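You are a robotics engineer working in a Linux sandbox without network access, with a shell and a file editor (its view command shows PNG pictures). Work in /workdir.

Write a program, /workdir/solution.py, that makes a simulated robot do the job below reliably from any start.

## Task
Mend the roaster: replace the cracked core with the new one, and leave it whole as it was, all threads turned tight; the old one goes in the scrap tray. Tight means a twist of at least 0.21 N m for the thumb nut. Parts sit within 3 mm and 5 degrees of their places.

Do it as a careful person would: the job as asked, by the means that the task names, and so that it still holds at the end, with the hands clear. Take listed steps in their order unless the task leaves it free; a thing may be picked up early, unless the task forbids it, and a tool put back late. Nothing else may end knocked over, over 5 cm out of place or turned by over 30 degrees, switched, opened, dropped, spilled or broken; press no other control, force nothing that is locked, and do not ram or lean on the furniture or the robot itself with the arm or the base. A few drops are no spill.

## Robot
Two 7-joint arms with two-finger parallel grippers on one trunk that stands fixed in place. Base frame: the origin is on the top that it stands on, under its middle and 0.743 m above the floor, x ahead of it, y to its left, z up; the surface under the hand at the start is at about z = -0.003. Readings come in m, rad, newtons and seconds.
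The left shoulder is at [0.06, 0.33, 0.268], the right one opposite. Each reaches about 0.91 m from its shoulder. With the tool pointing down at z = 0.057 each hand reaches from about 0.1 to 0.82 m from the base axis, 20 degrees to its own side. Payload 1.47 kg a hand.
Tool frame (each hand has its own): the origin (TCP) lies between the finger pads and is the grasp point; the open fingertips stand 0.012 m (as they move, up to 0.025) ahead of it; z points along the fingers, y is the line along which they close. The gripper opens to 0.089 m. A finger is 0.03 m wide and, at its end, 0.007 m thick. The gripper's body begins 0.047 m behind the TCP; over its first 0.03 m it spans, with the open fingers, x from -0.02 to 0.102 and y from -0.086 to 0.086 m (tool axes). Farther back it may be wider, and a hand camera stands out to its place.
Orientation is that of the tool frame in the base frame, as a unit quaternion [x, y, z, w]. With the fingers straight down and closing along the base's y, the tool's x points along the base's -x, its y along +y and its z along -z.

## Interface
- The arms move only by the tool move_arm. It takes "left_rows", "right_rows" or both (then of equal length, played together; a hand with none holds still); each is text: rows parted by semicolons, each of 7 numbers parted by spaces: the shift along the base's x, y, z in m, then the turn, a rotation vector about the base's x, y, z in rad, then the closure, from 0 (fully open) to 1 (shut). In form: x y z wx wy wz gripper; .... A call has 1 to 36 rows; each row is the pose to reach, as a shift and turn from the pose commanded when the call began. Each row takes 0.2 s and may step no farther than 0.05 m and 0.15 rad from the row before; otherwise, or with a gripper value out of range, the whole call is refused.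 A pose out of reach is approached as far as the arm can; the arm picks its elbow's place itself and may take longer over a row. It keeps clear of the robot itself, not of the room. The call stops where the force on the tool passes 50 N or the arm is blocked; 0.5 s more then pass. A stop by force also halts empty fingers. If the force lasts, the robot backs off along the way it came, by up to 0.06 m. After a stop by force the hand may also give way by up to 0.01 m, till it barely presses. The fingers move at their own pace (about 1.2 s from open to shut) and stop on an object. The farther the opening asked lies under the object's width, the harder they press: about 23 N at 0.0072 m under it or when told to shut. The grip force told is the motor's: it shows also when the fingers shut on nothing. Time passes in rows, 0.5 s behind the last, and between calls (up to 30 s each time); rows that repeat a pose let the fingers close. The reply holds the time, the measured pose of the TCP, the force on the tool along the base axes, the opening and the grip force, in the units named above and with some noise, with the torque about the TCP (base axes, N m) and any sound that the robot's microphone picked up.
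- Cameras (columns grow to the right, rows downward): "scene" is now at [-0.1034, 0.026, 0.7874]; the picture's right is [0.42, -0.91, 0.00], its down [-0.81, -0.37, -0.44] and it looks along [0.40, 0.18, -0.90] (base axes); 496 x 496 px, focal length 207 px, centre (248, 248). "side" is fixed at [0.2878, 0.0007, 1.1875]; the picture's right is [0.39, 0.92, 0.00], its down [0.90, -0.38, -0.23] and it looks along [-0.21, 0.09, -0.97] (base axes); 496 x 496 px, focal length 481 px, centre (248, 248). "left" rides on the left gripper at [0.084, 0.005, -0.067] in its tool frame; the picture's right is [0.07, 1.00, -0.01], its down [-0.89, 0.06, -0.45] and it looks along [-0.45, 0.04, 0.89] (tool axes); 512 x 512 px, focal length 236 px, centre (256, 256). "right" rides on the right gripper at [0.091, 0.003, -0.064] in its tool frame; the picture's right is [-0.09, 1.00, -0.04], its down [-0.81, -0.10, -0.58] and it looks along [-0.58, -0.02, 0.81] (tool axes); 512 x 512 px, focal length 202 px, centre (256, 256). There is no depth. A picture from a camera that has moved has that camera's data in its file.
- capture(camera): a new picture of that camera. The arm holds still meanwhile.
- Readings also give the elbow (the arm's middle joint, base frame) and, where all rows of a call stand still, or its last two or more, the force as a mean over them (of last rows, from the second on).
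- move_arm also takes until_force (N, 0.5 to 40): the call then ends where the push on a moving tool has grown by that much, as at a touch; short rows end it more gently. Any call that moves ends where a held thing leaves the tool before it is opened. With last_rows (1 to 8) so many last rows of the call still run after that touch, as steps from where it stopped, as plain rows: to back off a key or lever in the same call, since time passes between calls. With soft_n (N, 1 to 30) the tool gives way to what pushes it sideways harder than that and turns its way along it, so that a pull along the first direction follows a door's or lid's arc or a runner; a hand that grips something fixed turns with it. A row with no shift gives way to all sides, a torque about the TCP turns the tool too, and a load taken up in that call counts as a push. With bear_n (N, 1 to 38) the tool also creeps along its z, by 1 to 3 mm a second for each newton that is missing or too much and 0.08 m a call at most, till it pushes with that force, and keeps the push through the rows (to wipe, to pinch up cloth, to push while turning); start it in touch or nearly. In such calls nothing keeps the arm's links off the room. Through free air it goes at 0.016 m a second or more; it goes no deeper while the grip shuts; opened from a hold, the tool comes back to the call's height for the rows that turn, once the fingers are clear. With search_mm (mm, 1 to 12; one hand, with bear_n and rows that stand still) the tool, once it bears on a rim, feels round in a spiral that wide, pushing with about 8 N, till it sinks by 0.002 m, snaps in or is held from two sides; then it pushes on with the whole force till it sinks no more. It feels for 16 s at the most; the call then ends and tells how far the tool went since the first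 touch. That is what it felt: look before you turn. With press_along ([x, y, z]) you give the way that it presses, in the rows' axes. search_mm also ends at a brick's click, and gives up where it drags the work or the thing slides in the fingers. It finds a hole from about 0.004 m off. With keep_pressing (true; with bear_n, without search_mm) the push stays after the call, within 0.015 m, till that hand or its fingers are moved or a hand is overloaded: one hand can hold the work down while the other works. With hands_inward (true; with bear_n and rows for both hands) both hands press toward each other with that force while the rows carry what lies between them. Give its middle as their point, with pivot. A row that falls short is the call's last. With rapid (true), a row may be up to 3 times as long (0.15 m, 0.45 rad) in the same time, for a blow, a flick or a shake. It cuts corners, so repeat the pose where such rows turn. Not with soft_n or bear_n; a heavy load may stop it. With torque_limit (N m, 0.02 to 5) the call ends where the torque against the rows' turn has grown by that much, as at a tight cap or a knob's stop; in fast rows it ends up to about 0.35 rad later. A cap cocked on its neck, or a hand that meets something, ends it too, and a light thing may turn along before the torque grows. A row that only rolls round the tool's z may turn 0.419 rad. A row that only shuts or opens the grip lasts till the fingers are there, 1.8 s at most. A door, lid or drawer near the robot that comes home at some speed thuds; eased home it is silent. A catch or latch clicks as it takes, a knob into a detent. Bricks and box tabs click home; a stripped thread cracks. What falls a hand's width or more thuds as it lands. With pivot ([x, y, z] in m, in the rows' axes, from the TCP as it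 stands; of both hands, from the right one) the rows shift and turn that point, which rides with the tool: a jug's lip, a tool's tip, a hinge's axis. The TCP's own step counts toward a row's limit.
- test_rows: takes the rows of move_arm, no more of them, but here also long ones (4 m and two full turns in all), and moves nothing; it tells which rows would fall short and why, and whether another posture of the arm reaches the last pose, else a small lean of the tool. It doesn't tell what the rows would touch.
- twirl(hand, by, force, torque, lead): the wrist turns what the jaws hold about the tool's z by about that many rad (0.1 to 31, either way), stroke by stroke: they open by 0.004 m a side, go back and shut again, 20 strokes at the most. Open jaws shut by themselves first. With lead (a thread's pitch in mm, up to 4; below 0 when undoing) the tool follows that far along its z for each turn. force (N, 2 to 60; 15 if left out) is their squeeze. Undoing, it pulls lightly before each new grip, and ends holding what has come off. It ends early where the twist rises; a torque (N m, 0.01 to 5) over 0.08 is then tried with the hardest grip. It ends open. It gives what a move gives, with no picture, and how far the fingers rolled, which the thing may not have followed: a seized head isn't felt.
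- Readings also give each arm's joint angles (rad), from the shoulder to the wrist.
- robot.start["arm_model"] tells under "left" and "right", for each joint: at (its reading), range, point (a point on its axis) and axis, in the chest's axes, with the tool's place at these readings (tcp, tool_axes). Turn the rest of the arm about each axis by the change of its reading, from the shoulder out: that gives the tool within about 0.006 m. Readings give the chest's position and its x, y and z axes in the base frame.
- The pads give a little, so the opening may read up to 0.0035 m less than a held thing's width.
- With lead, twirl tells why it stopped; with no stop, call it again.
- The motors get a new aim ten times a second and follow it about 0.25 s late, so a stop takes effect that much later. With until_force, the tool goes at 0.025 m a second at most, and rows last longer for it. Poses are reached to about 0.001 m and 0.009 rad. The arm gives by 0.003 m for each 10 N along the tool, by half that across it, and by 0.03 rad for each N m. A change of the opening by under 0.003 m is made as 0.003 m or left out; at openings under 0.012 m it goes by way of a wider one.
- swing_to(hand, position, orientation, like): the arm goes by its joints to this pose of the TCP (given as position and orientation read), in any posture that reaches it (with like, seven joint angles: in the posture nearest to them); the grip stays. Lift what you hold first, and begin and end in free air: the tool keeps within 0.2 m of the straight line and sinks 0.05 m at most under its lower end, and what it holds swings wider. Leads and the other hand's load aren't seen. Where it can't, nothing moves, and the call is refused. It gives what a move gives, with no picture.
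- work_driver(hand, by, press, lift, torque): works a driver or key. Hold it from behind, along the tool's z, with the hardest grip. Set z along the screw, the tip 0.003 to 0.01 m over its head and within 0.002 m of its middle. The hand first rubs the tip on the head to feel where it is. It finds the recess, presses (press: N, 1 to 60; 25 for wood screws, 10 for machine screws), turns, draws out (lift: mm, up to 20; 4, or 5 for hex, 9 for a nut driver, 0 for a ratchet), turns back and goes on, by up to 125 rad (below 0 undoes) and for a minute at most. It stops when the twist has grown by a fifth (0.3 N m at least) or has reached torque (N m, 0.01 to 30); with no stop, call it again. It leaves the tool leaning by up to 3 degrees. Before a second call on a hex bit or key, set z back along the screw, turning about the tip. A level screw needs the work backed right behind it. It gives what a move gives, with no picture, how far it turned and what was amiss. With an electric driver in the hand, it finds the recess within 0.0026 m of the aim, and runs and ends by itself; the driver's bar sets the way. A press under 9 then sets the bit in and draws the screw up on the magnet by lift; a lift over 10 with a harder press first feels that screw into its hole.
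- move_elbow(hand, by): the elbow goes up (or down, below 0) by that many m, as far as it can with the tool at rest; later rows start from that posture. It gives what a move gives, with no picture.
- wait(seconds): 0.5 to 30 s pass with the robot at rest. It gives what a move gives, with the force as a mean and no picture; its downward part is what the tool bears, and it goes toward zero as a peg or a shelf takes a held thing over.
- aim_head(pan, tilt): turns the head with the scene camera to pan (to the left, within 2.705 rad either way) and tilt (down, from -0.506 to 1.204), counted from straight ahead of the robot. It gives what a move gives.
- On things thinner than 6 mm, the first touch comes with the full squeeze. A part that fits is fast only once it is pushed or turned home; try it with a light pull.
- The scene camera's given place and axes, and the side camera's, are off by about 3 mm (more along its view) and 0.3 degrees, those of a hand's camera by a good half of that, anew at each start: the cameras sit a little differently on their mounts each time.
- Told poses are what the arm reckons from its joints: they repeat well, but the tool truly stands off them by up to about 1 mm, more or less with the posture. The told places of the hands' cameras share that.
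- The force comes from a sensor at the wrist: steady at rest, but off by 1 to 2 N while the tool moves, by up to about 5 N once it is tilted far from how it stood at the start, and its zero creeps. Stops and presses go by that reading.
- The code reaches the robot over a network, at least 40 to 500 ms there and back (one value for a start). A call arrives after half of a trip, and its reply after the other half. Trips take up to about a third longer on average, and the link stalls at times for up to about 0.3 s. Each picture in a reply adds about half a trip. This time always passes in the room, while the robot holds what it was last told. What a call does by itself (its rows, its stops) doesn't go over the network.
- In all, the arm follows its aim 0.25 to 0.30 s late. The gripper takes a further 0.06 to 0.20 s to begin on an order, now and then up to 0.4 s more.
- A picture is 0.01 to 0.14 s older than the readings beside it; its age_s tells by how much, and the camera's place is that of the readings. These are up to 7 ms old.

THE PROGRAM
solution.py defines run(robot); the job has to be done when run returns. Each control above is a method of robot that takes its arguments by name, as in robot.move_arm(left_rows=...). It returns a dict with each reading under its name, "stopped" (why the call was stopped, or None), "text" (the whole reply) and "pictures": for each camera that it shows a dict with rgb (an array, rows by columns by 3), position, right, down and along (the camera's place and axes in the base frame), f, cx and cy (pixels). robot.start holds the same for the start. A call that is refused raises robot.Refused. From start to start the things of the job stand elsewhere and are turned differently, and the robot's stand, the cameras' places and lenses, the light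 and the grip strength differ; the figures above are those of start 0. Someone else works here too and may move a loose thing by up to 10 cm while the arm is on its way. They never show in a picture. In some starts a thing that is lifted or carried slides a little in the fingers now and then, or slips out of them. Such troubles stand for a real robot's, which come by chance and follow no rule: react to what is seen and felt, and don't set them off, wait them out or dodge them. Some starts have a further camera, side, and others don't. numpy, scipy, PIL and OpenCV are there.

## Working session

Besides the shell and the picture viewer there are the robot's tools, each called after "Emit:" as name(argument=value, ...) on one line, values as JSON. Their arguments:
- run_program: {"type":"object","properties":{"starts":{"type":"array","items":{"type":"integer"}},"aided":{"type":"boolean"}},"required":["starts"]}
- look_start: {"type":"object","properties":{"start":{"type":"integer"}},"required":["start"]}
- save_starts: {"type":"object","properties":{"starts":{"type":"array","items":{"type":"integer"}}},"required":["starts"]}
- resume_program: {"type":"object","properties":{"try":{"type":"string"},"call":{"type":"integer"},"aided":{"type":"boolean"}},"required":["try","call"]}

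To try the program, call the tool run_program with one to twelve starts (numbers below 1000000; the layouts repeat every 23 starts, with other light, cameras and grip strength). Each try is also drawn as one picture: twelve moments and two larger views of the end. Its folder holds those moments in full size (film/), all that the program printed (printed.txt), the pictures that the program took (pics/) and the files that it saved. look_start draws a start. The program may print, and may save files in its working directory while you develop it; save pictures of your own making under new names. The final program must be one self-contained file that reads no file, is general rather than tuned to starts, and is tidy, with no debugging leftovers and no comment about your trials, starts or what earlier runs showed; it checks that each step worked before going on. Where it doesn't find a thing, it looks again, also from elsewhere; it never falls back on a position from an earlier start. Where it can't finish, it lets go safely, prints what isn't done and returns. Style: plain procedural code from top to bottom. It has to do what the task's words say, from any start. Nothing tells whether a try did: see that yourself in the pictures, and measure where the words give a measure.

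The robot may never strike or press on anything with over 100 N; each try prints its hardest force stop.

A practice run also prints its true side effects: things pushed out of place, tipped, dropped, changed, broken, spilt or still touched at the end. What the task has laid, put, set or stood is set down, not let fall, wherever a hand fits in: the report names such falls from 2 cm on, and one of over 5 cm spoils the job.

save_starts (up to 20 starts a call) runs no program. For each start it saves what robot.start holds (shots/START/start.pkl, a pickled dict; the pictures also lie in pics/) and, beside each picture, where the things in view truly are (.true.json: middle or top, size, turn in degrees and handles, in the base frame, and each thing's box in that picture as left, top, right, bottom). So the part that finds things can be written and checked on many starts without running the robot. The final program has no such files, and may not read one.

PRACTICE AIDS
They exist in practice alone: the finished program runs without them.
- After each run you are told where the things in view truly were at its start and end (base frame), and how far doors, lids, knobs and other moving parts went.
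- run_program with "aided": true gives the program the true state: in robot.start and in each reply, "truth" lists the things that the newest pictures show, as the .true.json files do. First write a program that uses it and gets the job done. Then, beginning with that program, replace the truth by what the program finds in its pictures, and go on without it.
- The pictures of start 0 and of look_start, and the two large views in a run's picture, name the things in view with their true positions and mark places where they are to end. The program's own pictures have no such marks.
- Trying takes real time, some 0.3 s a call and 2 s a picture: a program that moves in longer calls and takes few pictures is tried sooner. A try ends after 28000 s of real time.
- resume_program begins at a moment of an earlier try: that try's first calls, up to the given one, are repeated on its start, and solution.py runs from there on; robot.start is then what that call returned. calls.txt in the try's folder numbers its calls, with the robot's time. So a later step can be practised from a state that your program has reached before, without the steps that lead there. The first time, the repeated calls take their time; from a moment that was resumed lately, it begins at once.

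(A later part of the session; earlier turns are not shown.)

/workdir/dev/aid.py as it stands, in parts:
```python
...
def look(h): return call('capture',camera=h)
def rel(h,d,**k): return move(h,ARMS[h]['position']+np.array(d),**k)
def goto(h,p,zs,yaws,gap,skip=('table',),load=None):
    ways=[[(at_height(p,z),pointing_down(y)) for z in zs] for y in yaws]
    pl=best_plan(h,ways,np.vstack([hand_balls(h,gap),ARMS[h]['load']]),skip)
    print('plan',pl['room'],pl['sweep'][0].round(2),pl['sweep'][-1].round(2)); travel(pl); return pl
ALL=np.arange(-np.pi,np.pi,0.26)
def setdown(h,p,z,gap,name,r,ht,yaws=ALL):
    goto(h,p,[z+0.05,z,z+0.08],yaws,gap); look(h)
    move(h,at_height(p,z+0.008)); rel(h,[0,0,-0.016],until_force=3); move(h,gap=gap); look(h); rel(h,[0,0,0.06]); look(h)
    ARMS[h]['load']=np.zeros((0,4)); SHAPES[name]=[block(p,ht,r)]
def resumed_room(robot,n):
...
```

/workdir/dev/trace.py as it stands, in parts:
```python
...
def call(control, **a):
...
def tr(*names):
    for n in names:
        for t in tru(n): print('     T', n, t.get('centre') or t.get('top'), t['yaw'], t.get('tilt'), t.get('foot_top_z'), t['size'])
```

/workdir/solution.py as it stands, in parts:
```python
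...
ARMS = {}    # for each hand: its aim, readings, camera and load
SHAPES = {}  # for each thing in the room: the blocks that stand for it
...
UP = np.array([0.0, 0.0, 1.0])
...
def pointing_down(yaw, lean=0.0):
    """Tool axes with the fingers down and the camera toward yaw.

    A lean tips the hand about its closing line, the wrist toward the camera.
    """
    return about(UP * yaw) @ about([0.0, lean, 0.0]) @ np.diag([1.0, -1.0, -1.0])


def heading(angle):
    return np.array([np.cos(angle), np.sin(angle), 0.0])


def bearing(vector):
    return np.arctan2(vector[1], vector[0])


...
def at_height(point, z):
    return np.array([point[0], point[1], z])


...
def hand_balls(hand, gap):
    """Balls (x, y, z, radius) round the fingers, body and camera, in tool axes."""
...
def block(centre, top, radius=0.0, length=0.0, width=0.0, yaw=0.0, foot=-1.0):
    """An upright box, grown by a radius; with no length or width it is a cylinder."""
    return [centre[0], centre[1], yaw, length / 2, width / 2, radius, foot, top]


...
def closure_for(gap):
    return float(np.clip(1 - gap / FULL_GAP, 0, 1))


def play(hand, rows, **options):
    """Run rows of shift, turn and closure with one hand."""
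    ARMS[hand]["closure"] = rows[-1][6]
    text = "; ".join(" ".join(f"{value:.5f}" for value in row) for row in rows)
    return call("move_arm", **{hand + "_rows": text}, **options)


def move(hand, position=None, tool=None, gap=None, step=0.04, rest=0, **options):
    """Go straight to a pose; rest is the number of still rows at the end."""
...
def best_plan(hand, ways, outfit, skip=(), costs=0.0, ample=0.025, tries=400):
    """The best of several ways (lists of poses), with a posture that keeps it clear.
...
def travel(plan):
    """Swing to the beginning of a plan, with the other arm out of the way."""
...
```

View /workdir/pics/m.png

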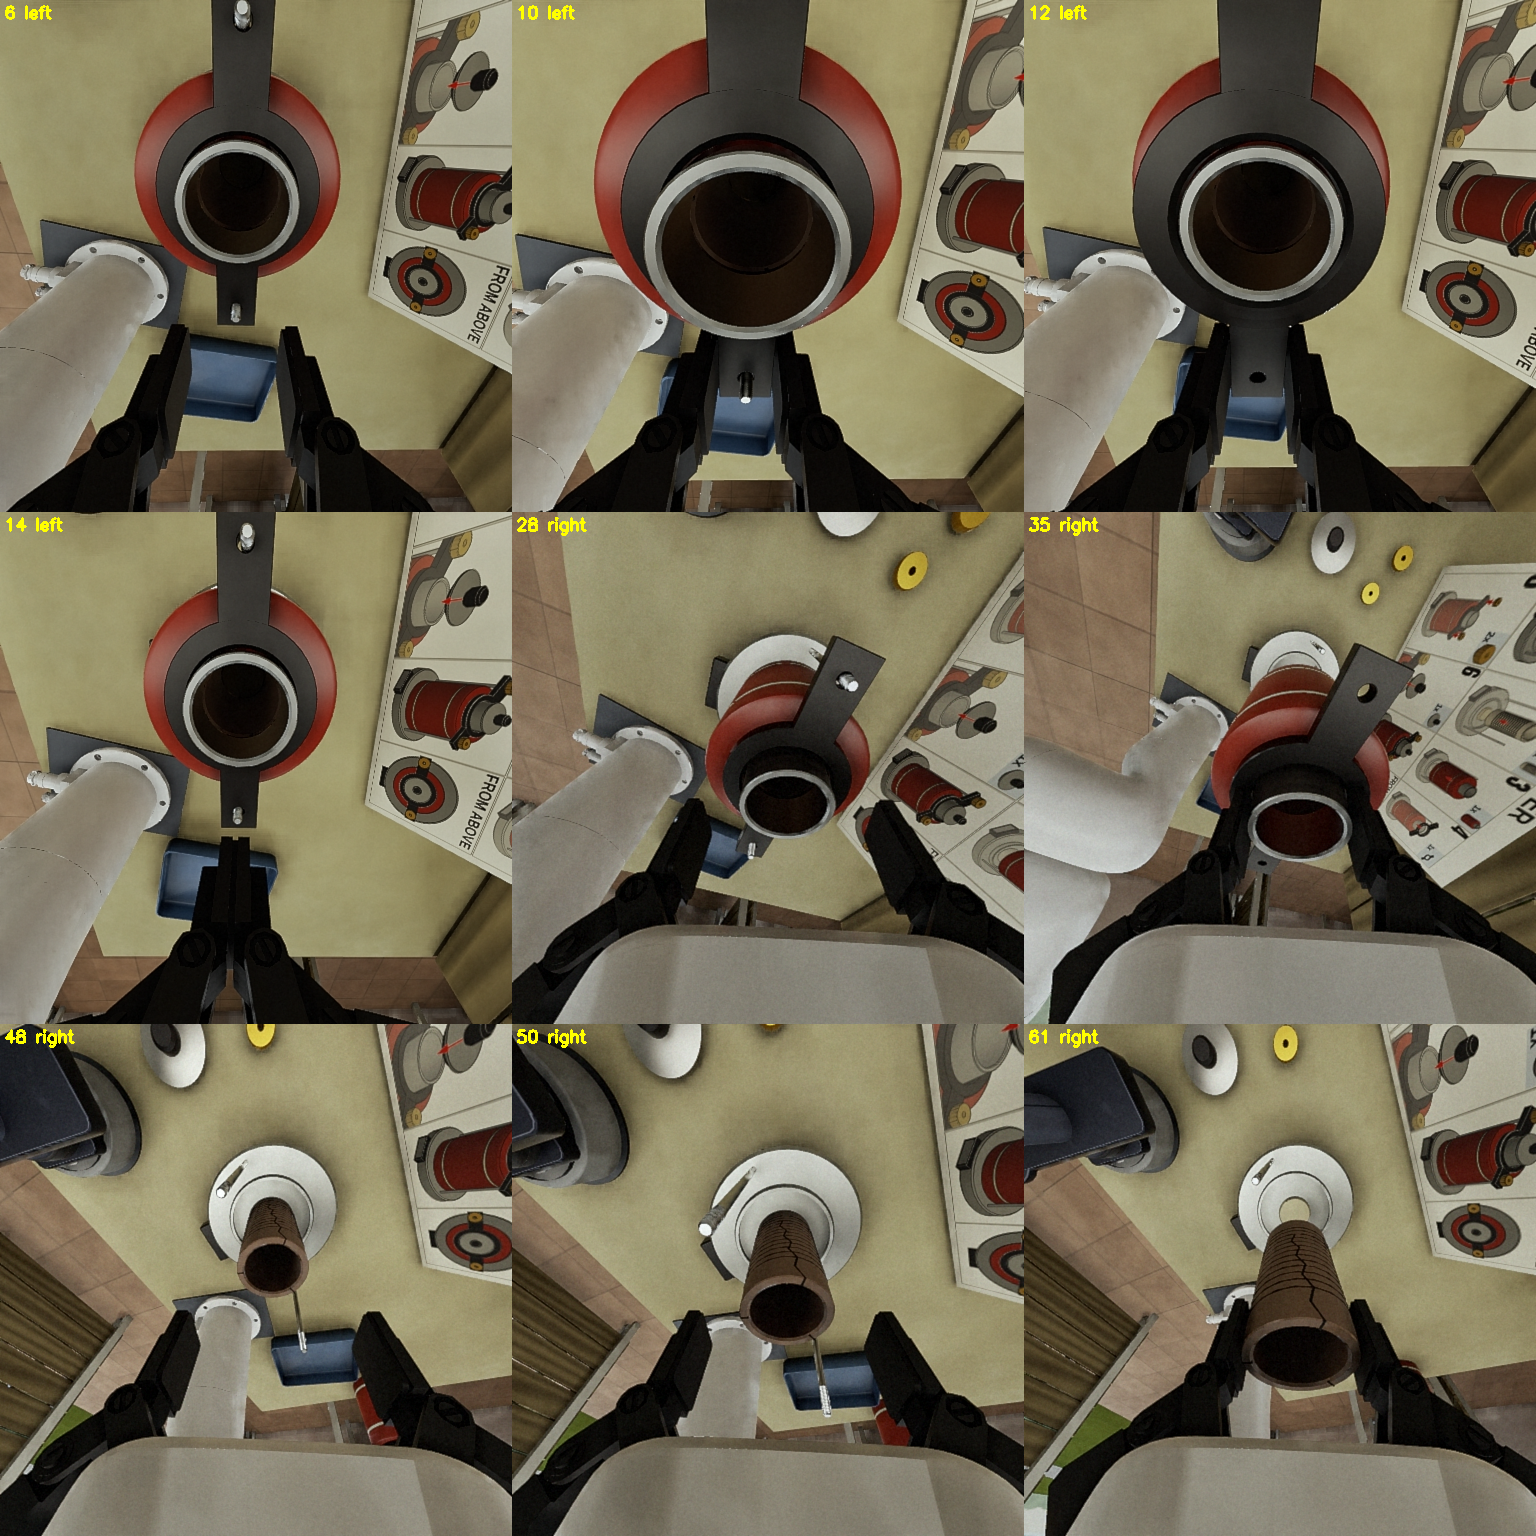

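```bash
cd /workdir && head -3 runs/010_start2/calls.txt; cat > dev/e5.py <<'E'
def T(h,*n):
    call('capture',camera=h); tr(*n)
def touch(h,z,f=3,step=.002):
    return move(h,at_height(ARMS[h]['position'],z),step=step,until_force=f)
def there(h,p,tool=None):
    move(h,p,tool); move(h,p,tool)
def probe(h,seat,tool,top,offs,name):
    for o in offs:
        print('PROBE',name,o)
        there(h,seat+tool[:,1]*o+UP*top,tool); r=touch(h,seat[2]-.003); print('    depth',ARMS[h]['position'][2]-seat[2]); T(h,name,'roaster base')
        if o: move(h,at_height(ARMS[h]['position'],seat[2]+top),step=.01)
def run(robot):
    c,s,yw=resumed_room(robot,2); h='left'; z0=c[2]
    SHAPES['lid']=[block([.12,.03],.035,.031)]; SHAPES['n1']=[block([.201,.02],.012,.014)]; SHAPES['n2']=[block([.21,.07],.012,.014)]
    # yoke
    p=c+heading(yw)*0.061*s; z=z0+0.160*s+0.025+0.001
    pl=goto(h,p,[z+.05,z,z+.07],[yw+np.pi],0.04,('roaster',)); tool=pl['way'][0][1]
    for k in range(3):
        there(h,at_height(p,z+.02),tool); move(h,gap=.04); there(h,at_height(p,z),tool); move(h,gap=0,rest=2); T(h,'clamp yoke')
        seat=ARMS[h]['position']
        for j in range(5):
            rel(h,[0,0,.012],rest=2); T(h,'clamp yoke')
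        if ARMS[h]['gap']>.01: break
    probe(h,seat,tool,.026,[.003,.002,.001],'clamp yoke'); rel(h,[0,0,.03])
    ARMS[h]['load']=np.array([[x,y,.02,.015] for x,y in [(-.015,0),(.03,0),(.06,.03),(.06,-.03),(.09,0),(.13,0)]])
    park=np.array([.12,.16,0])
    ways=[[(at_height(park-heading(y)*.061*s,zz),pointing_down(y)) for zz in (.08,z0+.026,.1)] for y in ALL]
    pl=best_plan(h,ways,np.vstack([hand_balls(h,.04),ARMS[h]['load']]),('table',)); print(pl['room']); travel(pl); T(h,'clamp yoke')
    move(h,pl['way'][1][0]+UP*.008,pl['way'][1][1]); touch(h,z0+.02); move(h,gap=.04); T(h,'clamp yoke'); rel(h,[0,0,.08]); T(h,'clamp yoke')
    ARMS[h]['load']=np.zeros((0,4)); SHAPES['yoke']=[block(park,.01,.043),block(park,.01,0,.17,.024,bearing(ARMS[h]['tool'][:,0]))]
    # jacket, right hand
    h='right'; z=z0+0.165*s+0.021
    pl=goto(h,c,[z+.06,z,z+.17],[yw+np.pi,yw,yw+.4,yw-.4,yw+np.pi+.4,yw+np.pi-.4],0.085,('roaster',)); look(h); tool=pl['way'][0][1]
    move(h,at_height(c,z+.02),tool); look(h); there(h,at_height(c,z),tool); move(h,gap=0,rest=2); T(h,'roaster jacket'); seat=ARMS[h]['position']
    rel(h,[0,0,.025],rest=2); T(h,'roaster jacket','cracked core')
    probe(h,seat,tool,.025,[.005,.003,.002,.001],'roaster jacket')
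    rel(h,[0,0,.145],step=.015,rest=2); T(h,'roaster jacket','cracked core')
    ARMS[h]['load']=np.array([[0,0,zz,.06] for zz in (.05,.08,.11)])
    setdown(h,[.36,-.62],z-0.03*s,0.088,'jacket',.06,.16); tr('roaster jacket')
    z=z0+0.152*s-0.008
    pl=goto(h,c,[z+.08,z,z+.12],[yw+np.pi,yw,yw+.4,yw-.4,yw+np.pi+.4,yw+np.pi-.4],0.085,('roaster',)); look(h); tool=pl['way'][0][1]
    move(h,at_height(c,z+.03),tool); look(h); there(h,at_height(c,z),tool); move(h,gap=0,rest=2); T(h,'cracked core'); seat=ARMS[h]['position']
    rel(h,[0,0,.04],step=.015,rest=2); T(h,'cracked core')
    probe(h,seat,tool,.04,[.005,.003,.002,.001],'cracked core')
    there(h,seat+UP*.002,tool)
    print('PUSH')
    for k in range(4): rel(h,[0,.002,0],rest=2); T(h,'cracked core','roaster base')
    there(h,seat+UP*.002,tool); rel(h,[0,0,.18],step=.015); T(h,'cracked core')
    ARMS[h]['load']=np.array([[0,0,zz,.03] for zz in (.03,.06,.09)])
    setdown(h,[.215,-.467],0.001+.123*s-.008,0.088,'old',.03,.125); tr('cracked core')
E
cat src/*.py dev/trace.py dev/aid.py dev/e5.py > solution.py
```

```text
1 2.5 s move_arm
2 4.3 s swing_to
3 4.6 s capture
```

Emit:
resume_program(try="008_start2", call=115, aided=true)

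```text
start 2: the program ran to its end; ended at 457 s after 146 calls; force stops 0; side effects: none; picture: runs/011_start2/film.png
truly, at the start (base frame, m): roaster base middle [0.173, -0.145, 0.084], turned -78.0 degrees; new core middle [-0.011, 0.139, 0.056], turned -69.0 degrees; roaster jacket middle [0.179, -0.144, 0.103], turned -78.0 degrees; clamp yoke middle [0.179, -0.144, 0.155], turned -78.0 degrees; roaster lid middle [0.179, -0.144, 0.19], turned -78.0 degrees; thumb nut middle [0.164, -0.075, 0.168], turned -78.0 degrees; thumb nut middle [0.194, -0.212, 0.168], turned -78.0 degrees; scrap tray top [0.215, -0.467, 0.001], turned -89.0 degrees; leaflet middle [0.413, -0.057, 0.119], turned -71.0 degrees
truly, at the end (base frame, m): roaster base middle [0.173, -0.145, 0.084], turned -78.0 degrees; new core middle [-0.011, 0.139, 0.056], turned -69.0 degrees; roaster jacket middle [0.36, -0.621, 0.074], turned -145.0 degrees; clamp yoke middle [0.12, 0.159, 0.002], turned -77.0 degrees; roaster lid middle [0.12, 0.03, 0.014], turned 144.0 degrees; thumb nut middle [0.201, 0.02, 0.004], turned 19.0 degrees; thumb nut middle [0.21, 0.07, 0.004], turned 27.0 degrees; cracked core middle [0.216, -0.468, 0.06], turned 113.0 degrees; scrap tray top [0.215, -0.467, 0.001], turned -89.0 degrees; scrap tray middle [0.215, -0.467, 0.013], turned -89.0 degrees; leaflet middle [0.413, -0.057, 0.119], turned -71.0 degrees; wire basket middle [0.411, 0.354, 0.054], turned -95.0 degrees
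.1805,-0.1374,0.1368] yaw1.39 F[-0.86,-0.55,-2.24] M[-0.1,-0.06,-0.01] g0.0568/27.5   
#130 None capture right   {'taken': ''}
     T cracked core [0.18, -0.139, 0.086] -77.0 3 [0.024, 0.147] [0.057, 0.057, 0.119]
     T roaster base [0.173, -0.145, 0.084] -78.0 0 [-0.004, 0.171] [0.163, 0.175, 0.175]
#131 438.9 move_arm right [0.1804,-0.1356,0.1369] yaw1.39 F[-0.64,-0.7,-1.94] M[-0.07,-0.05,-0.01] g0.0568/27.6   
#132 None capture right   {'taken': ''}
     T cracked core [0.18, -0.138, 0.086] -77.0 5 [0.024, 0.148] [0.057, 0.057, 0.119]
     T roaster base [0.173, -0.145, 0.084] -78.0 0 [-0.004, 0.171] [0.163, 0.175, 0.175]
#133 440.4 move_arm right [0.1789,-0.143,0.1361] yaw1.38 F[-0.6,1.1,-2.3] M[0.06,-0.07,0.01] g0.0568/27.6   
#134 441.4 move_arm right [0.1797,-0.1441,0.1377] yaw1.38 F[-0.5,1.1,-2.2] M[0.07,-0.05,-0.01] g0.0568/28.0   
#135 444.6 move_arm right [0.1798,-0.1445,0.3177] yaw1.38 F[-0.5,0.3,-2.] M[-0.01,-0.06,0.] g0.0568/27.9   
#136 None capture right   {'taken': ''}
     T cracked core [0.18, -0.144, 0.267] -78.0 0 [0.207, 0.326] [0.057, 0.057, 0.119]
plan 0.020087598978215333 [ 0.53 -1.72 -0.9   2.85 -0.96  1.89  1.86] [ 0.59 -1.68 -0.81  2.77 -0.87  1.93  1.89]
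#137 446.5 swing_to right [0.1799,-0.1443,0.3984] yaw1.37 F[-0.4,0.3,-1.8] M[-0.01,-0.08,0.01] g0.0568/27.6 q[1.96,-0.98,-0.42,2.17,-0.36,1.89,0.22] dq0.099   
#138 448.4 swing_to right [0.2859,-0.3432,0.2739] yaw-0.18 F[-0.6,0.1,-2.] M[-0.01,-0.11,0.01] g0.0568/27.4 q[1.2,-1.3,-0.66,2.52,-0.64,1.85,1.] dq0.089   
#139 450.2 swing_to right [0.2145,-0.4668,0.1619] yaw-1.58 F[-0.2,0.,-2.] M[0.01,-0.04,0.] g0.0568/27.7 q[0.45,-1.63,-0.89,2.86,-0.92,1.81,1.81] dq0.087   
#140 None capture right   {'taken': ''}
#141 451.9 move_arm right [0.2155,-0.4668,0.1199] yaw-1.58 F[-0.4,0.3,-1.8] M[-0.03,-0.08,0.] g0.0568/27.0   
#142 453.4 move_arm right [0.2155,-0.4675,0.1108] yaw-1.58 F[-0.2,0.3,-2.] M[-0.02,-0.03,0.] g0.0568/27.1 {'until_force': 3} stopped in row 1 (right hand): the force on the tool changed by as much as was asked; the commanded pose now lies on the row's line, as far along as the tool got 
#143 455.0 move_arm right [0.2155,-0.4676,0.1109] yaw-1.58 F[-0.21,0.26,-0.05] M[-0.02,-0.02,0.01] g0.0884/0.1   
#144 None capture right   {'taken': ''}
#145 456.6 move_arm right [0.2157,-0.4667,0.1709] yaw-1.58 F[-0.7,0.,0.1] M[0.01,-0.11,0.] g0.0884/0.1   
#146 None capture right   {'taken': ''}
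     T cracked core [0.216, -0.468, 0.06] 113.0 0 [0.001, 0.119] [0.057, 0.057, 0.119]
```

```bash
cd /workdir; grep -v capture runs/011_start2/printed.txt | grep -v swing_to | sed 's/stopped in row/row/; s/the force on the tool//; s/; the commanded.*//; s/move_arm //' | cut -c1-170 | head -150
```

```text
#1 261.8 wait right cpu0.7 [0.3393,-0.3573,0.4319] yaw3.14 F[-0.44,-0.06,0.27] M[0.01,-0.07,0.] g0.0888/0.0 {'seconds': 0.5}  
plan 0.02448532885644695 [ 2.24  0.49 -1.12  1.7   0.46  1.25  2.8 ] [ 2.24  0.48 -1.13  1.65  0.44  1.3   2.81]
#6 271.6 left [0.1917,-0.2021,0.1964] yaw1.79 F[0.1,0.,0.1] M[0.02,0.,0.] g0.0399/0.1   
#7 272.6 left [0.1909,-0.2012,0.1965] yaw1.78 F[0.,-0.1,0.3] M[0.04,-0.01,0.] g0.0399/0.0   
#8 273.7 left [0.1909,-0.2013,0.1965] yaw1.78 F[0.1,-0.09,0.12] M[0.04,0.03,0.] g0.0399/0.0   
#9 274.7 left [0.1921,-0.2016,0.177] yaw1.78 F[0.,-0.2,0.2] M[0.03,-0.01,0.] g0.0399/0.0   
#10 275.8 left [0.1906,-0.2014,0.1768] yaw1.78 F[0.1,0.,0.2] M[0.02,0.,0.] g0.0399/0.1   
#11 277.8 left [0.1906,-0.2014,0.1768] yaw1.78 F[0.13,-0.06,0.26] M[0.02,0.04,0.] g0.0244/28.0   
     T clamp yoke [0.179, -0.144, 0.155] -78.0 0 [0.15, 0.16] [0.169, 0.083, 0.01]
#13 279.6 left [0.1906,-0.2018,0.1882] yaw1.78 F[-0.04,-0.04,-0.27] M[0.,0.01,0.] g0.0244/27.6   
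     T clamp yoke [0.179, -0.144, 0.167] -78.0 0 [0.161, 0.173] [0.169, 0.083, 0.01]
#15 281.4 left [0.1907,-0.202,0.2009] yaw1.78 F[0.03,-0.04,-0.43] M[0.,-0.01,0.] g0.0244/27.9   
     T clamp yoke [0.179, -0.144, 0.179] -78.0 0 [0.174, 0.185] [0.169, 0.083, 0.01]
#17 283.3 left [0.1903,-0.2014,0.2121] yaw1.78 F[0.1,0.04,-0.5] M[-0.02,0.01,0.01] g0.0244/28.1   
     T clamp yoke [0.179, -0.144, 0.19] -78.0 0 [0.185, 0.196] [0.169, 0.083, 0.01]
#19 285.1 left [0.1905,-0.2015,0.2248] yaw1.78 F[0.3,0.06,-0.56] M[0.,0.04,-0.01] g0.0244/27.7   
     T clamp yoke [0.179, -0.144, 0.203] -78.0 0 [0.197, 0.209] [0.169, 0.083, 0.01]
#21 286.9 left [0.1904,-0.2011,0.2364] yaw1.78 F[0.24,0.06,-0.86] M[-0.02,0.05,0.] g0.0244/27.7   
     T clamp yoke [0.179, -0.143, 0.215] -78.0 0 [0.209, 0.22] [0.169, 0.083, 0.01]
PROBE clamp yoke 0.003
#23 288.5 left [0.194,-0.2015,0.2027] yaw1.78 F[-0.3,-0.3,-0.6] M[0.01,0.,0.03] g0.0244/27.9   
#24 289.5 left [0.193,-0.201,0.2029] yaw1.78 F[0.,-0.1,-0.7] M[0.,-0.01,0.01] g0.0244/27.6   
#25 291.4 left [0.1933,-0.2011,0.1976] yaw1.78 F[0.,0.1,0.5] M[-0.01,0.02,0.] g0.0244/27.9 {'until_force': 3} row 5 (left hand):  changed by as much as was asked
    depth 0.020799999999999985
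     T clamp yoke [0.181, -0.144, 0.176] -78.0 0 [0.171, 0.182] [0.169, 0.083, 0.01]
     T roaster base [0.173, -0.145, 0.084] -78.0 0 [-0.004, 0.171] [0.163, 0.175, 0.175]
#27 292.8 left [0.1932,-0.2008,0.2029] yaw1.78 F[0.,-0.1,-0.7] M[-0.01,0.,0.01] g0.0244/27.9   
PROBE clamp yoke 0.002
#28 293.8 left [0.1923,-0.2003,0.2024] yaw1.78 F[0.1,-0.2,-0.6] M[0.,0.,0.] g0.0244/27.8   
#29 294.8 left [0.1928,-0.2019,0.2033] yaw1.79 F[-0.1,-0.1,-0.6] M[0.,-0.02,0.] g0.0244/27.4   
#30 298.1 left [0.1921,-0.2016,0.1834] yaw1.79 F[-0.8,0.,-1.1] M[-0.05,0.04,-0.01] g0.0244/28.1 {'until_force': 3} row 13 (left hand):  changed by as much as was asked
    depth 0.006599999999999995
     T clamp yoke [0.18, -0.144, 0.162] -78.0 0 [0.156, 0.168] [0.169, 0.083, 0.01]
     T roaster base [0.173, -0.145, 0.084] -78.0 0 [-0.004, 0.171] [0.163, 0.175, 0.175]
#32 299.7 left [0.1931,-0.2014,0.203] yaw1.79 F[0.,-0.1,-0.8] M[-0.01,-0.02,-0.02] g0.0244/28.3   
PROBE clamp yoke 0.001
#33 300.7 left [0.1913,-0.2022,0.2023] yaw1.78 F[0.2,-0.1,-0.7] M[0.,0.03,-0.01] g0.0244/27.4   
#34 301.7 left [0.191,-0.2007,0.2029] yaw1.78 F[0.2,-0.2,-0.7] M[0.01,0.02,0.] g0.0244/27.2   
#35 305.6 left [0.1915,-0.2004,0.1768] yaw1.78 F[-0.1,-0.2,0.4] M[0.,0.01,0.08] g0.0248/28.0 {'until_force': 3} row 15 (left hand):  changed by as much as was asked
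    depth 0.0
     T clamp yoke [0.179, -0.143, 0.155] -78.0 0 [0.15, 0.161] [0.169, 0.083, 0.01]
     T roaster base [0.173, -0.145, 0.084] -78.0 0 [-0.004, 0.171] [0.163, 0.175, 0.175]
#37 307.4 left [0.1912,-0.2002,0.2031] yaw1.78 F[0.,-0.1,-0.7] M[-0.01,-0.01,0.01] g0.0248/28.1   
#38 308.5 left [0.1911,-0.2004,0.2322] yaw1.78 F[0.,-0.3,-1.2] M[0.01,0.02,-0.01] g0.0248/27.8   
0.007583349306308805
     T clamp yoke [0.121, 0.159, 0.055] -77.0 2 [0.047, 0.064] [0.169, 0.083, 0.01]
#44 317.1 left [0.1333,0.1025,0.03] yaw1.80 F[0.1,0.,-0.6] M[-0.03,0.,0.01] g0.0244/27.9   
#45 319.0 left [0.1337,0.1021,0.0238] yaw1.80 F[0.3,-0.2,-0.3] M[-0.01,0.01,0.01] g0.0248/28.3 {'until_force': 3} row 6 (left hand):  changed by as much as was asked
#46 320.4 left [0.1336,0.1021,0.0237] yaw1.80 F[0.2,0.16,-0.07] M[-0.02,0.03,0.01] g0.0399/0.0   
     T clamp yoke [0.12, 0.159, 0.002] -77.0 0 [-0.004, 0.007] [0.169, 0.083, 0.01]
#48 322.1 left [0.1332,0.1031,0.1041] yaw1.80 F[0.,-0.1,0.2] M[0.02,0.,0.] g0.0399/0.0   
     T clamp yoke [0.12, 0.159, 0.002] -77.0 0 [-0.004, 0.007] [0.169, 0.083, 0.01]
plan 0.025 [ 1.51 -1.02 -0.38  2.72 -0.32  1.42 -0.82] [ 1.56 -0.95 -0.3   2.38 -0.24  1.68 -0.83]
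#52 326.8 right [0.179,-0.144,0.1968] yaw2.18 F[-0.6,-0.1,0.5] M[0.04,-0.1,0.01] g0.0888/0.0   
#54 328.3 right [0.179,-0.1442,0.1761] yaw2.18 F[-0.6,-0.5,0.7] M[0.09,-0.09,0.] g0.0888/0.1   
#55 329.3 right [0.1795,-0.1433,0.1762] yaw2.18 F[-0.6,-0.1,0.4] M[0.04,-0.1,0.] g0.0888/0.0   
#56 331.5 right [0.1793,-0.1437,0.1763] yaw2.18 F[-0.63,-0.38,0.64] M[0.04,-0.1,-0.02] g0.0548/27.6   
     T roaster jacket [0.179, -0.144, 0.103] -78.0 0 [0.025, 0.18] [0.114, 0.114, 0.156]
#58 333.3 right [0.1792,-0.1441,0.2012] yaw2.18 F[-0.59,-0.32,-2.31] M[-0.04,-0.06,0.] g0.0548/27.3   
     T roaster jacket [0.179, -0.144, 0.128] -78.0 0 [0.049, 0.206] [0.114, 0.114, 0.156]
     T cracked core [0.179, -0.144, 0.084] -78.0 0 [0.025, 0.143] [0.057, 0.057, 0.119]
PROBE roaster jacket 0.005
#60 334.8 right [0.184,-0.14,0.2013] yaw2.18 F[-0.5,0.3,-2.6] M[-0.03,-0.09,0.] g0.0548/27.7   
#61 335.8 right [0.1832,-0.1412,0.2013] yaw2.18 F[-0.5,0.,-2.6] M[0.01,-0.09,-0.01] g0.0548/28.0   
#62 339.3 right [0.1822,-0.1416,0.1774] yaw2.18 F[-1.5,-0.5,-2.5] M[-0.14,0.1,0.01] g0.0548/28.2 {'until_force': 3} row 14 (right hand):  changed by as much as was asked
    depth 0.0010999999999999899
     T roaster jacket [0.181, -0.142, 0.104] -78.0 1 [0.025, 0.183] [0.114, 0.114, 0.156]
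     T roaster base [0.173, -0.145, 0.084] -78.0 0 [-0.004, 0.171] [0.163, 0.175, 0.175]
#64 341.1 right [0.1827,-0.1408,0.2021] yaw2.18 F[-0.5,0.1,-2.9] M[-0.01,-0.08,-0.01] g0.0548/27.4   
PROBE roaster jacket 0.003
#65 342.2 right [0.1822,-0.1422,0.2007] yaw2.18 F[-0.2,-0.2,-2.7] M[0.04,-0.04,-0.01] g0.0548/27.7   
#66 343.2 right [0.1821,-0.1421,0.2009] yaw2.19 F[-0.5,0.2,-2.5] M[-0.01,-0.08,0.] g0.0548/27.5   
#67 346.9 right [0.1812,-0.1426,0.1766] yaw2.19 F[-0.7,-0.2,-2.6] M[0.05,-0.12,0.01] g0.0548/27.6 {'until_force': 3} row 14 (right hand):  changed by as much as was asked
    depth 0.0002999999999999947
     T roaster jacket [0.181, -0.143, 0.103] -78.0 1 [0.025, 0.181] [0.114, 0.114, 0.156]
     T roaster base [0.173, -0.145, 0.084] -78.0 0 [-0.004, 0.171] [0.163, 0.175, 0.175]
#69 348.7 right [0.1813,-0.1424,0.2014] yaw2.19 F[-1.,-0.1,-2.7] M[0.02,-0.16,0.] g0.0548/28.2   
PROBE roaster jacket 0.002
#70 349.7 right [0.1815,-0.1425,0.2013] yaw2.18 F[-0.4,-0.1,-2.8] M[0.03,-0.07,0.] g0.0548/28.5   
#71 350.8 right [0.1805,-0.1419,0.2014] yaw2.18 F[-0.5,0.4,-2.7] M[-0.06,-0.09,-0.01] g0.0548/28.0   
#72 354.6 right [0.1802,-0.1423,0.1766] yaw2.18 F[-0.3,0.,-2.1] M[0.03,-0.12,0.] g0.0548/27.9 {'until_force': 3} row 15 (right hand):  changed by as much as was asked
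    depth 0.0002999999999999947
     T roaster jacket [0.18, -0.143, 0.103] -78.0 1 [0.025, 0.181] [0.114, 0.114, 0.156]
     T roaster base [0.173, -0.145, 0.084] -78.0 0 [-0.004, 0.171] [0.163, 0.175, 0.175]
#74 356.5 right [0.1803,-0.1426,0.2015] yaw2.18 F[-0.7,0.3,-2.7] M[-0.03,-0.11,0.] g0.0548/27.7   
PROBE roaster jacket 0.001
#75 357.5 right [0.1803,-0.1427,0.2013] yaw2.19 F[-0.7,0.,-2.7] M[0.01,-0.11,0.] g0.0548/27.5   
#76 358.5 right [0.1803,-0.1427,0.2013] yaw2.18 F[-0.9,-0.2,-2.4] M[0.04,-0.14,0.01] g0.0548/27.7   
#77 362.1 right [0.1801,-0.143,0.1768] yaw2.18 F[-0.3,0.1,-2.3] M[0.01,-0.09,0.] g0.0548/27.9 {'until_force': 3} row 14 (right hand):  changed by as much as was asked
    depth 0.0005000000000000004
     T roaster jacket [0.18, -0.144, 0.103] -78.0 1 [0.025, 0.182] [0.114, 0.114, 0.156]
     T roaster base [0.173, -0.145, 0.084] -78.0 0 [-0.004, 0.171] [0.163, 0.175, 0.175]
#79 363.9 right [0.1801,-0.1436,0.2019] yaw2.18 F[-0.7,0.1,-2.9] M[0.,-0.1,0.] g0.0548/27.7   
#80 367.1 right [0.1801,-0.1435,0.3462] yaw2.18 F[-0.58,-0.19,-2.43] M[0.02,-0.07,-0.01] g0.0548/27.4   
     T roaster jacket [0.18, -0.144, 0.272] -78.0 1 [0.194, 0.351] [0.114, 0.114, 0.156]
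     T cracked core [0.179, -0.144, 0.084] -78.0 0 [0.025, 0.143] [0.057, 0.057, 0.119]
plan 0.025 [ 0.79 -0.84 -1.29  2.22 -0.83  1.33 -1.14] [ 0.77 -0.83 -1.23  2.17 -0.78  1.4  -1.16]
#85 374.1 right [0.3599,-0.62,0.1552] yaw1.01 F[-0.6,-0.1,-2.4] M[0.04,-0.09,0.01] g0.0548/27.6   
#86 375.6 right [0.36,-0.62,0.1472] yaw1.01 F[-0.5,-0.2,-1.9] M[0.01,-0.11,0.01] g0.0548/27.4 {'until_force': 3} row 1 (right hand):  changed by as much as was asked
#87 377.2 right [0.3599,-0.6199,0.1472] yaw1.01 F[-0.7,-0.22,-0.16] M[0.07,-0.1,0.] g0.0888/0.0   
#89 378.8 right [0.3597,-0.6198,0.2079] yaw1.01 F[-0.9,-0.1,0.3] M[0.05,-0.14,0.] g0.0888/0.0   
     T roaster jacket [0.36, -0.621, 0.074] -145.0 0 [-0.004, 0.152] [0.114, 0.114, 0.156]
plan 0.025 [ 2.04 -1.32 -0.71  2.73 -0.69  1.64  0.4 ] [ 2.08 -1.29 -0.63  2.62 -0.61  1.71  0.4 ]
#95 387.6 right [0.179,-0.1433,0.165] yaw1.38 F[-0.5,0.4,0.3] M[-0.07,-0.08,0.] g0.0888/0.0   
#97 389.0 right [0.1786,-0.1441,0.1348] yaw1.38 F[-0.9,0.1,0.6] M[-0.01,-0.16,0.01] g0.0888/0.1   
#98 390.0 right [0.1798,-0.1436,0.1349] yaw1.38 F[-0.2,-0.1,0.4] M[0.02,-0.04,0.01] g0.0888/0.0   
#99 392.2 right [0.1796,-0.1437,0.1349] yaw1.38 F[-0.81,-0.04,0.42] M[0.02,-0.12,0.] g0.0568/27.3   
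     T cracked core [0.18, -0.144, 0.084] -78.0 0 [0.025, 0.143] [0.057, 0.057, 0.119]
#101 394.4 right [0.1796,-0.1441,0.175] yaw1.38 F[-0.37,-0.21,-2.01] M[0.03,-0.04,0.01] g0.0568/27.9   
     T cracked core [0.18, -0.144, 0.124] -78.0 0 [0.065, 0.183] [0.057, 0.057, 0.119]
PROBE cracked core 0.005
#103 395.8 right [0.1845,-0.1443,0.1751] yaw1.38 F[-0.8,-0.4,-2.2] M[0.06,-0.13,0.01] g0.0568/27.4   
#104 396.9 right [0.1843,-0.1442,0.1752] yaw1.38 F[-0.7,-0.4,-2.3] M[0.07,-0.12,0.] g0.0568/27.9   
#105 401.3 right [0.1843,-0.1448,0.1436] yaw1.38 F[-0.6,-0.2,-1.8] M[0.06,-0.1,0.01] g0.0568/27.6 {'until_force': 3} row 18 (right hand):  changed by as much as was asked
    depth 0.008700000000000013
     T cracked core [0.184, -0.145, 0.093] -78.0 0 [0.033, 0.152] [0.057, 0.057, 0.119]
     T roaster base [0.173, -0.145, 0.084] -78.0 0 [-0.004, 0.171] [0.163, 0.175, 0.175]
#107 403.4 right [0.1843,-0.145,0.1753] yaw1.38 F[-0.6,-0.1,-2.3] M[0.01,-0.08,0.] g0.0568/27.9   
PROBE cracked core 0.003
#108 404.4 right [0.1825,-0.144,0.1744] yaw1.38 F[-0.7,-0.2,-2.1] M[0.03,-0.1,0.] g0.0568/27.5   
#109 405.4 right [0.1825,-0.144,0.1747] yaw1.39 F[-0.6,0.,-1.9] M[0.,-0.09,0.01] g0.0568/27.1   
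#110 410.0 right [0.1818,-0.1441,0.1416] yaw1.39 F[-1.4,0.2,-1.8] M[0.03,-0.03,0.] g0.0568/28.1 {'until_force': 3} row 19 (right hand):  changed by as much as was asked
    depth 0.0067000000000000115
     T cracked core [0.182, -0.144, 0.091] -78.0 0 [0.031, 0.15] [0.057, 0.057, 0.119]
     T roaster base [0.173, -0.145, 0.084] -78.0 0 [-0.004, 0.171] [0.163, 0.175, 0.175]
#112 412.1 right [0.1821,-0.144,0.1753] yaw1.39 F[-0.3,0.,-2.5] M[0.02,-0.05,-0.01] g0.0568/27.8   
PROBE cracked core 0.002
#113 413.1 right [0.1818,-0.1442,0.1747] yaw1.38 F[-0.8,-0.1,-2.4] M[0.02,-0.12,0.] g0.0568/27.5   
#114 414.1 right [0.1817,-0.1443,0.1746] yaw1.38 F[-0.3,0.,-2.3] M[0.,-0.05,0.] g0.0568/27.7   
#115 419.0 right [0.181,-0.1442,0.14] yaw1.38 F[-0.5,0.1,-1.9] M[-0.01,-0.07,0.] g0.0568/27.7 {'until_force': 3} row 20 (right hand):  changed by as much as was asked
    depth 0.005100000000000021
     T cracked core [0.181, -0.144, 0.089] -78.0 0 [0.029, 0.149] [0.057, 0.057, 0.119]
     T roaster base [0.173, -0.145, 0.084] -78.0 0 [-0.004, 0.171] [0.163, 0.175, 0.175]
#117 421.1 right [0.1812,-0.1445,0.1749] yaw1.38 F[-0.6,0.2,-2.1] M[-0.02,-0.1,0.] g0.0568/27.7   
PROBE cracked core 0.001
#118 422.1 right [0.1813,-0.1434,0.1749] yaw1.39 F[-0.7,0.1,-2.4] M[0.,-0.12,-0.01] g0.0568/28.0   
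#119 423.1 right [0.181,-0.1445,0.175] yaw1.38 F[-0.6,0.1,-2.3] M[0.,-0.09,0.] g0.0568/27.5   
#120 428.0 right [0.1803,-0.1442,0.1389] yaw1.38 F[-0.6,0.2,-2.1] M[-0.02,-0.1,0.] g0.0568/27.3 {'until_force': 3} row 20 (right hand):  changed by as much as was asked
    depth 0.0040000000000000036
     T cracked core [0.18, -0.144, 0.088] -78.0 0 [0.029, 0.148] [0.057, 0.057, 0.119]
     T roaster base [0.173, -0.145, 0.084] -78.0 0 [-0.004, 0.171] [0.163, 0.175, 0.175]
#122 430.0 right [0.1806,-0.1442,0.1752] yaw1.38 F[-0.8,-0.2,-2.1] M[0.04,-0.12,-0.02] g0.0568/28.0   
#123 431.0 right [0.179,-0.144,0.1371] yaw1.38 F[-0.3,0.1,-1.8] M[-0.01,-0.07,0.] g0.0568/27.9   
#124 432.0 right [0.1795,-0.1432,0.1367] yaw1.38 F[-0.6,0.1,-2.1] M[0.,-0.08,0.] g0.0568/27.1   
PUSH
#125 433.4 right [0.18,-0.1415,0.1362] yaw1.39 F[-1.41,-0.5,-1.99] M[0.01,-0.07,-0.02] g0.0568/27.7   
     T cracked core [0.18, -0.142, 0.085] -77.0 1 [0.025, 0.145] [0.057, 0.057, 0.119]
     T roaster base [0.173, -0.145, 0.084] -78.0 0 [-0.004, 0.171] [0.163, 0.175, 0.175]
#127 435.2 right [0.1802,-0.1398,0.1364] yaw1.39 F[-1.02,-0.7,-2.16] M[-0.08,-0.07,-0.01] g0.0568/27.9   
     T cracked core [0.18, -0.141, 0.086] -77.0 2 [0.025, 0.146] [0.057, 0.057, 0.119]
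```

```bash
cd /workdir && sed -n '1,11p' dev/e5.py >> dev/aid.py && cat > dev/e6.py <<'E'
def run(robot):
    c,s,yw=resumed_room(robot,2); h='left'; z0=c[2]
    SHAPES['lid']=[block([.12,.03],.035,.031)]
    for park,p,off in (([.201,.02],[0.1639,-0.0753,0],0),([.21,.07],[0.194,-0.2122,0],1)):
        zg=z0+0.0275
        pl=goto(h,park,[zg+.05,zg],ALL,.04); tool=pl['way'][0][1]; there(h,at_height(park,zg+.01),tool); move(h,at_height(park,zg)); move(h,gap=0); T(h,'thumb nut'); rel(h,[0,0,.05]); T(h,'thumb nut')
        ARMS[h]['load']=np.array([[0,0,.02,.014]])
        z=.1605+.0275; amp=5.2
        ways=[[(at_height(p,z+.04),pointing_down(y)),(at_height(p,z),pointing_down(y))]+[(at_height(p,z),pointing_down(y-amp*k/3)) for k in (1,2,3)] for y in ALL]
        pl=best_plan(h,ways,hand_balls(h,0.036),('roaster',)); print(pl['room'],pl['sweep'][[0,-1]].round(2)); travel(pl); T(h,'thumb nut'); tool=pl['way'][0][1]
        seat=at_height(p,z)
        probe(h,seat,tool,.015,[.003,.002,.001,0] if not off else [.001],'thumb nut')
        if off: touch(h,z)
        ARMS[h]['load']=np.zeros((0,4))
        m=int(np.ceil(amp/0.415)); lead=amp/6.283*0.001; o=closure_for(0.034)
        for k in range(14):
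            y0=bearing(ARMS[h]['tool'][:,0])
            r=play(h,[[0,0,0 if k<2 else -lead*i/m,0,0,-amp*i/m,1] for i in range(1,m+1)],torque_limit=0.15,**({'bear_n':4} if k<2 else {}))
            T(h,'thumb nut')
            if r['stopped']: print(r['text']); break
            play(h,[[0,0,0,0,0,0,o]]+[[0,0,0,0,0,amp*i/m,o] for i in range(1,m+1)]+[[0,0,0,0,0,amp,1]])
        call('wait',seconds=.5)
        if not off:
            for k in range(6):
                play(h,[[0,0,0,0,0,-.06,1]]*3); T(h,'thumb nut')
            r=call('twirl',hand=h,by=1.0,force=30,torque=0.3,lead=1); print(r['text']); T(h,'thumb nut')
        else:
            r=play(h,[[0,0,0,0,0,-.05*i,1] for i in range(1,20)],torque_limit=.3); T(h,'thumb nut'); call('wait',seconds=.5)
        move(h,gap=.04); T(h,'thumb nut'); rel(h,[0,0,.05]); T(h,'thumb nut')
    rel(h,[0,0,-.05]); move(h,gap=0)
    for k in range(5): rel(h,[0,.002,0],rest=2); T(h,'roaster base')
    rel(h,[0,-.01,0]); move(h,gap=.04); rel(h,[0,0,.05]); T(h,'roaster base')
E
cat src/*.py dev/trace.py dev/aid.py dev/e6.py > solution.py
```

```text
(no output)
```

Emit:
resume_program(try="008_start2", call=115, aided=true)

```text
start 2: the program ran to its end; ended at 549 s after 152 calls; force stops 0; side effects: none; picture: runs/012_start2/film.png
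truly, at the start (base frame, m): roaster base middle [0.173, -0.145, 0.084], turned -78.0 degrees; new core middle [-0.011, 0.139, 0.056], turned -69.0 degrees; roaster jacket middle [0.179, -0.144, 0.103], turned -78.0 degrees; clamp yoke middle [0.179, -0.144, 0.155], turned -78.0 degrees; roaster lid middle [0.179, -0.144, 0.19], turned -78.0 degrees; thumb nut middle [0.164, -0.075, 0.168], turned -78.0 degrees; thumb nut middle [0.194, -0.212, 0.168], turned -78.0 degrees; scrap tray top [0.215, -0.467, 0.001], turned -89.0 degrees; leaflet middle [0.413, -0.057, 0.119], turned -71.0 degrees
truly, at the end (base frame, m): roaster base middle [0.173, -0.145, 0.084], turned -77.0 degrees; new core middle [-0.011, 0.139, 0.056], turned -69.0 degrees; roaster jacket middle [0.178, -0.144, 0.103], turned -77.0 degrees; clamp yoke middle [0.179, -0.143, 0.156], turned -77.0 degrees; roaster lid middle [0.12, 0.03, 0.014], turned 144.0 degrees; thumb nut middle [0.163, -0.076, 0.168], turned -86.0 degrees; thumb nut middle [0.195, -0.212, 0.17], turned -1.0 degrees; cracked core middle [0.179, -0.144, 0.084], turned -77.0 degrees; scrap tray top [0.215, -0.467, 0.001], turned -89.0 degrees; leaflet middle [0.413, -0.057, 0.119], turned -71.0 degrees; scrap tray middle [0.215, -0.467, 0.013], turned -89.0 degrees
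33 530.7 move_arm left [0.1944,-0.2126,0.1869] yaw-0.44 F[-0.06,-0.14,0.18] M[0.05,-0.01,-0.01] g0.0399/0.1   
#134 None capture left   {'taken': ''}
     T thumb nut [0.163, -0.076, 0.168] -87.0 1 [0.16, 0.175] [0.026, 0.026, 0.015]
     T thumb nut [0.195, -0.213, 0.17] 0.0 0 [0.162, 0.177] [0.026, 0.026, 0.015]
#135 532.4 move_arm left [0.1941,-0.2129,0.2372] yaw-0.44 F[-0.1,-0.1,0.2] M[0.04,-0.02,-0.01] g0.0399/0.1   
#136 None capture left   {'taken': ''}
     T thumb nut [0.163, -0.076, 0.168] -87.0 1 [0.16, 0.175] [0.026, 0.026, 0.015]
     T thumb nut [0.195, -0.213, 0.17] 0.0 0 [0.162, 0.177] [0.026, 0.026, 0.015]
#137 534.0 move_arm left [0.1944,-0.2126,0.1867] yaw-0.44 F[0.,-0.1,0.1] M[0.03,-0.01,0.01] g0.0399/0.1   
#138 535.6 move_arm left [0.1945,-0.2125,0.1871] yaw-0.44 F[0.14,0.05,0.26] M[0.04,0.02,0.01] g0.0251/28.1   
#139 537.0 move_arm left [0.1945,-0.2124,0.1871] yaw-0.44 F[1.61,-4.13,0.1] M[0.11,-0.01,0.01] g0.0251/28.2   
#140 None capture left   {'taken': ''}
     T roaster base [0.173, -0.146, 0.084] -77.0 0 [-0.004, 0.171] [0.163, 0.175, 0.175]
#141 538.8 move_arm left [0.194,-0.2108,0.1878] yaw-0.44 F[1.46,-5.56,0.17] M[-0.15,-0.06,0.03] g0.0251/28.1   
#142 None capture left   {'taken': ''}
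     T roaster base [0.173, -0.145, 0.084] -77.0 0 [-0.004, 0.172] [0.163, 0.175, 0.175]
#143 540.6 move_arm left [0.1938,-0.2097,0.1884] yaw-0.44 F[0.81,-6.7,0.09] M[-0.19,-0.04,0.04] g0.0251/28.0   
#144 None capture left   {'taken': ''}
     T roaster base [0.173, -0.144, 0.084] -77.0 1 [-0.004, 0.173] [0.163, 0.175, 0.175]
#145 542.5 move_arm left [0.1935,-0.2081,0.1897] yaw-0.44 F[0.68,-7.42,0.62] M[-0.2,-0.01,0.03] g0.0251/28.2   
#146 None capture left   {'taken': ''}
     T roaster base [0.173, -0.144, 0.085] -77.0 1 [-0.004, 0.174] [0.163, 0.175, 0.175]
#147 544.3 move_arm left [0.1933,-0.2075,0.1901] yaw-0.44 F[-0.13,-8.34,1.49] M[-0.22,-0.03,0.03] g0.0251/28.1   
#148 None capture left   {'taken': ''}
     T roaster base [0.173, -0.143, 0.085] -77.0 2 [-0.004, 0.174] [0.163, 0.175, 0.175]
#149 545.8 move_arm left [0.1945,-0.2123,0.1869] yaw-0.44 F[1.,1.4,0.5] M[0.12,0.01,0.01] g0.0251/28.0   
#150 547.3 move_arm left [0.1939,-0.213,0.1866] yaw-0.44 F[0.25,0.51,0.17] M[0.03,-0.03,0.] g0.0399/0.1   
#151 548.6 move_arm left [0.1944,-0.2128,0.2375] yaw-0.44 F[-0.3,-0.1,0.1] M[0.03,-0.06,-0.01] g0.0399/0.1   
#152 None capture left   {'taken': ''}
     T roaster base [0.173, -0.145, 0.084] -77.0 0 [-0.004, 0.171] [0.163, 0.175, 0.175]
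```

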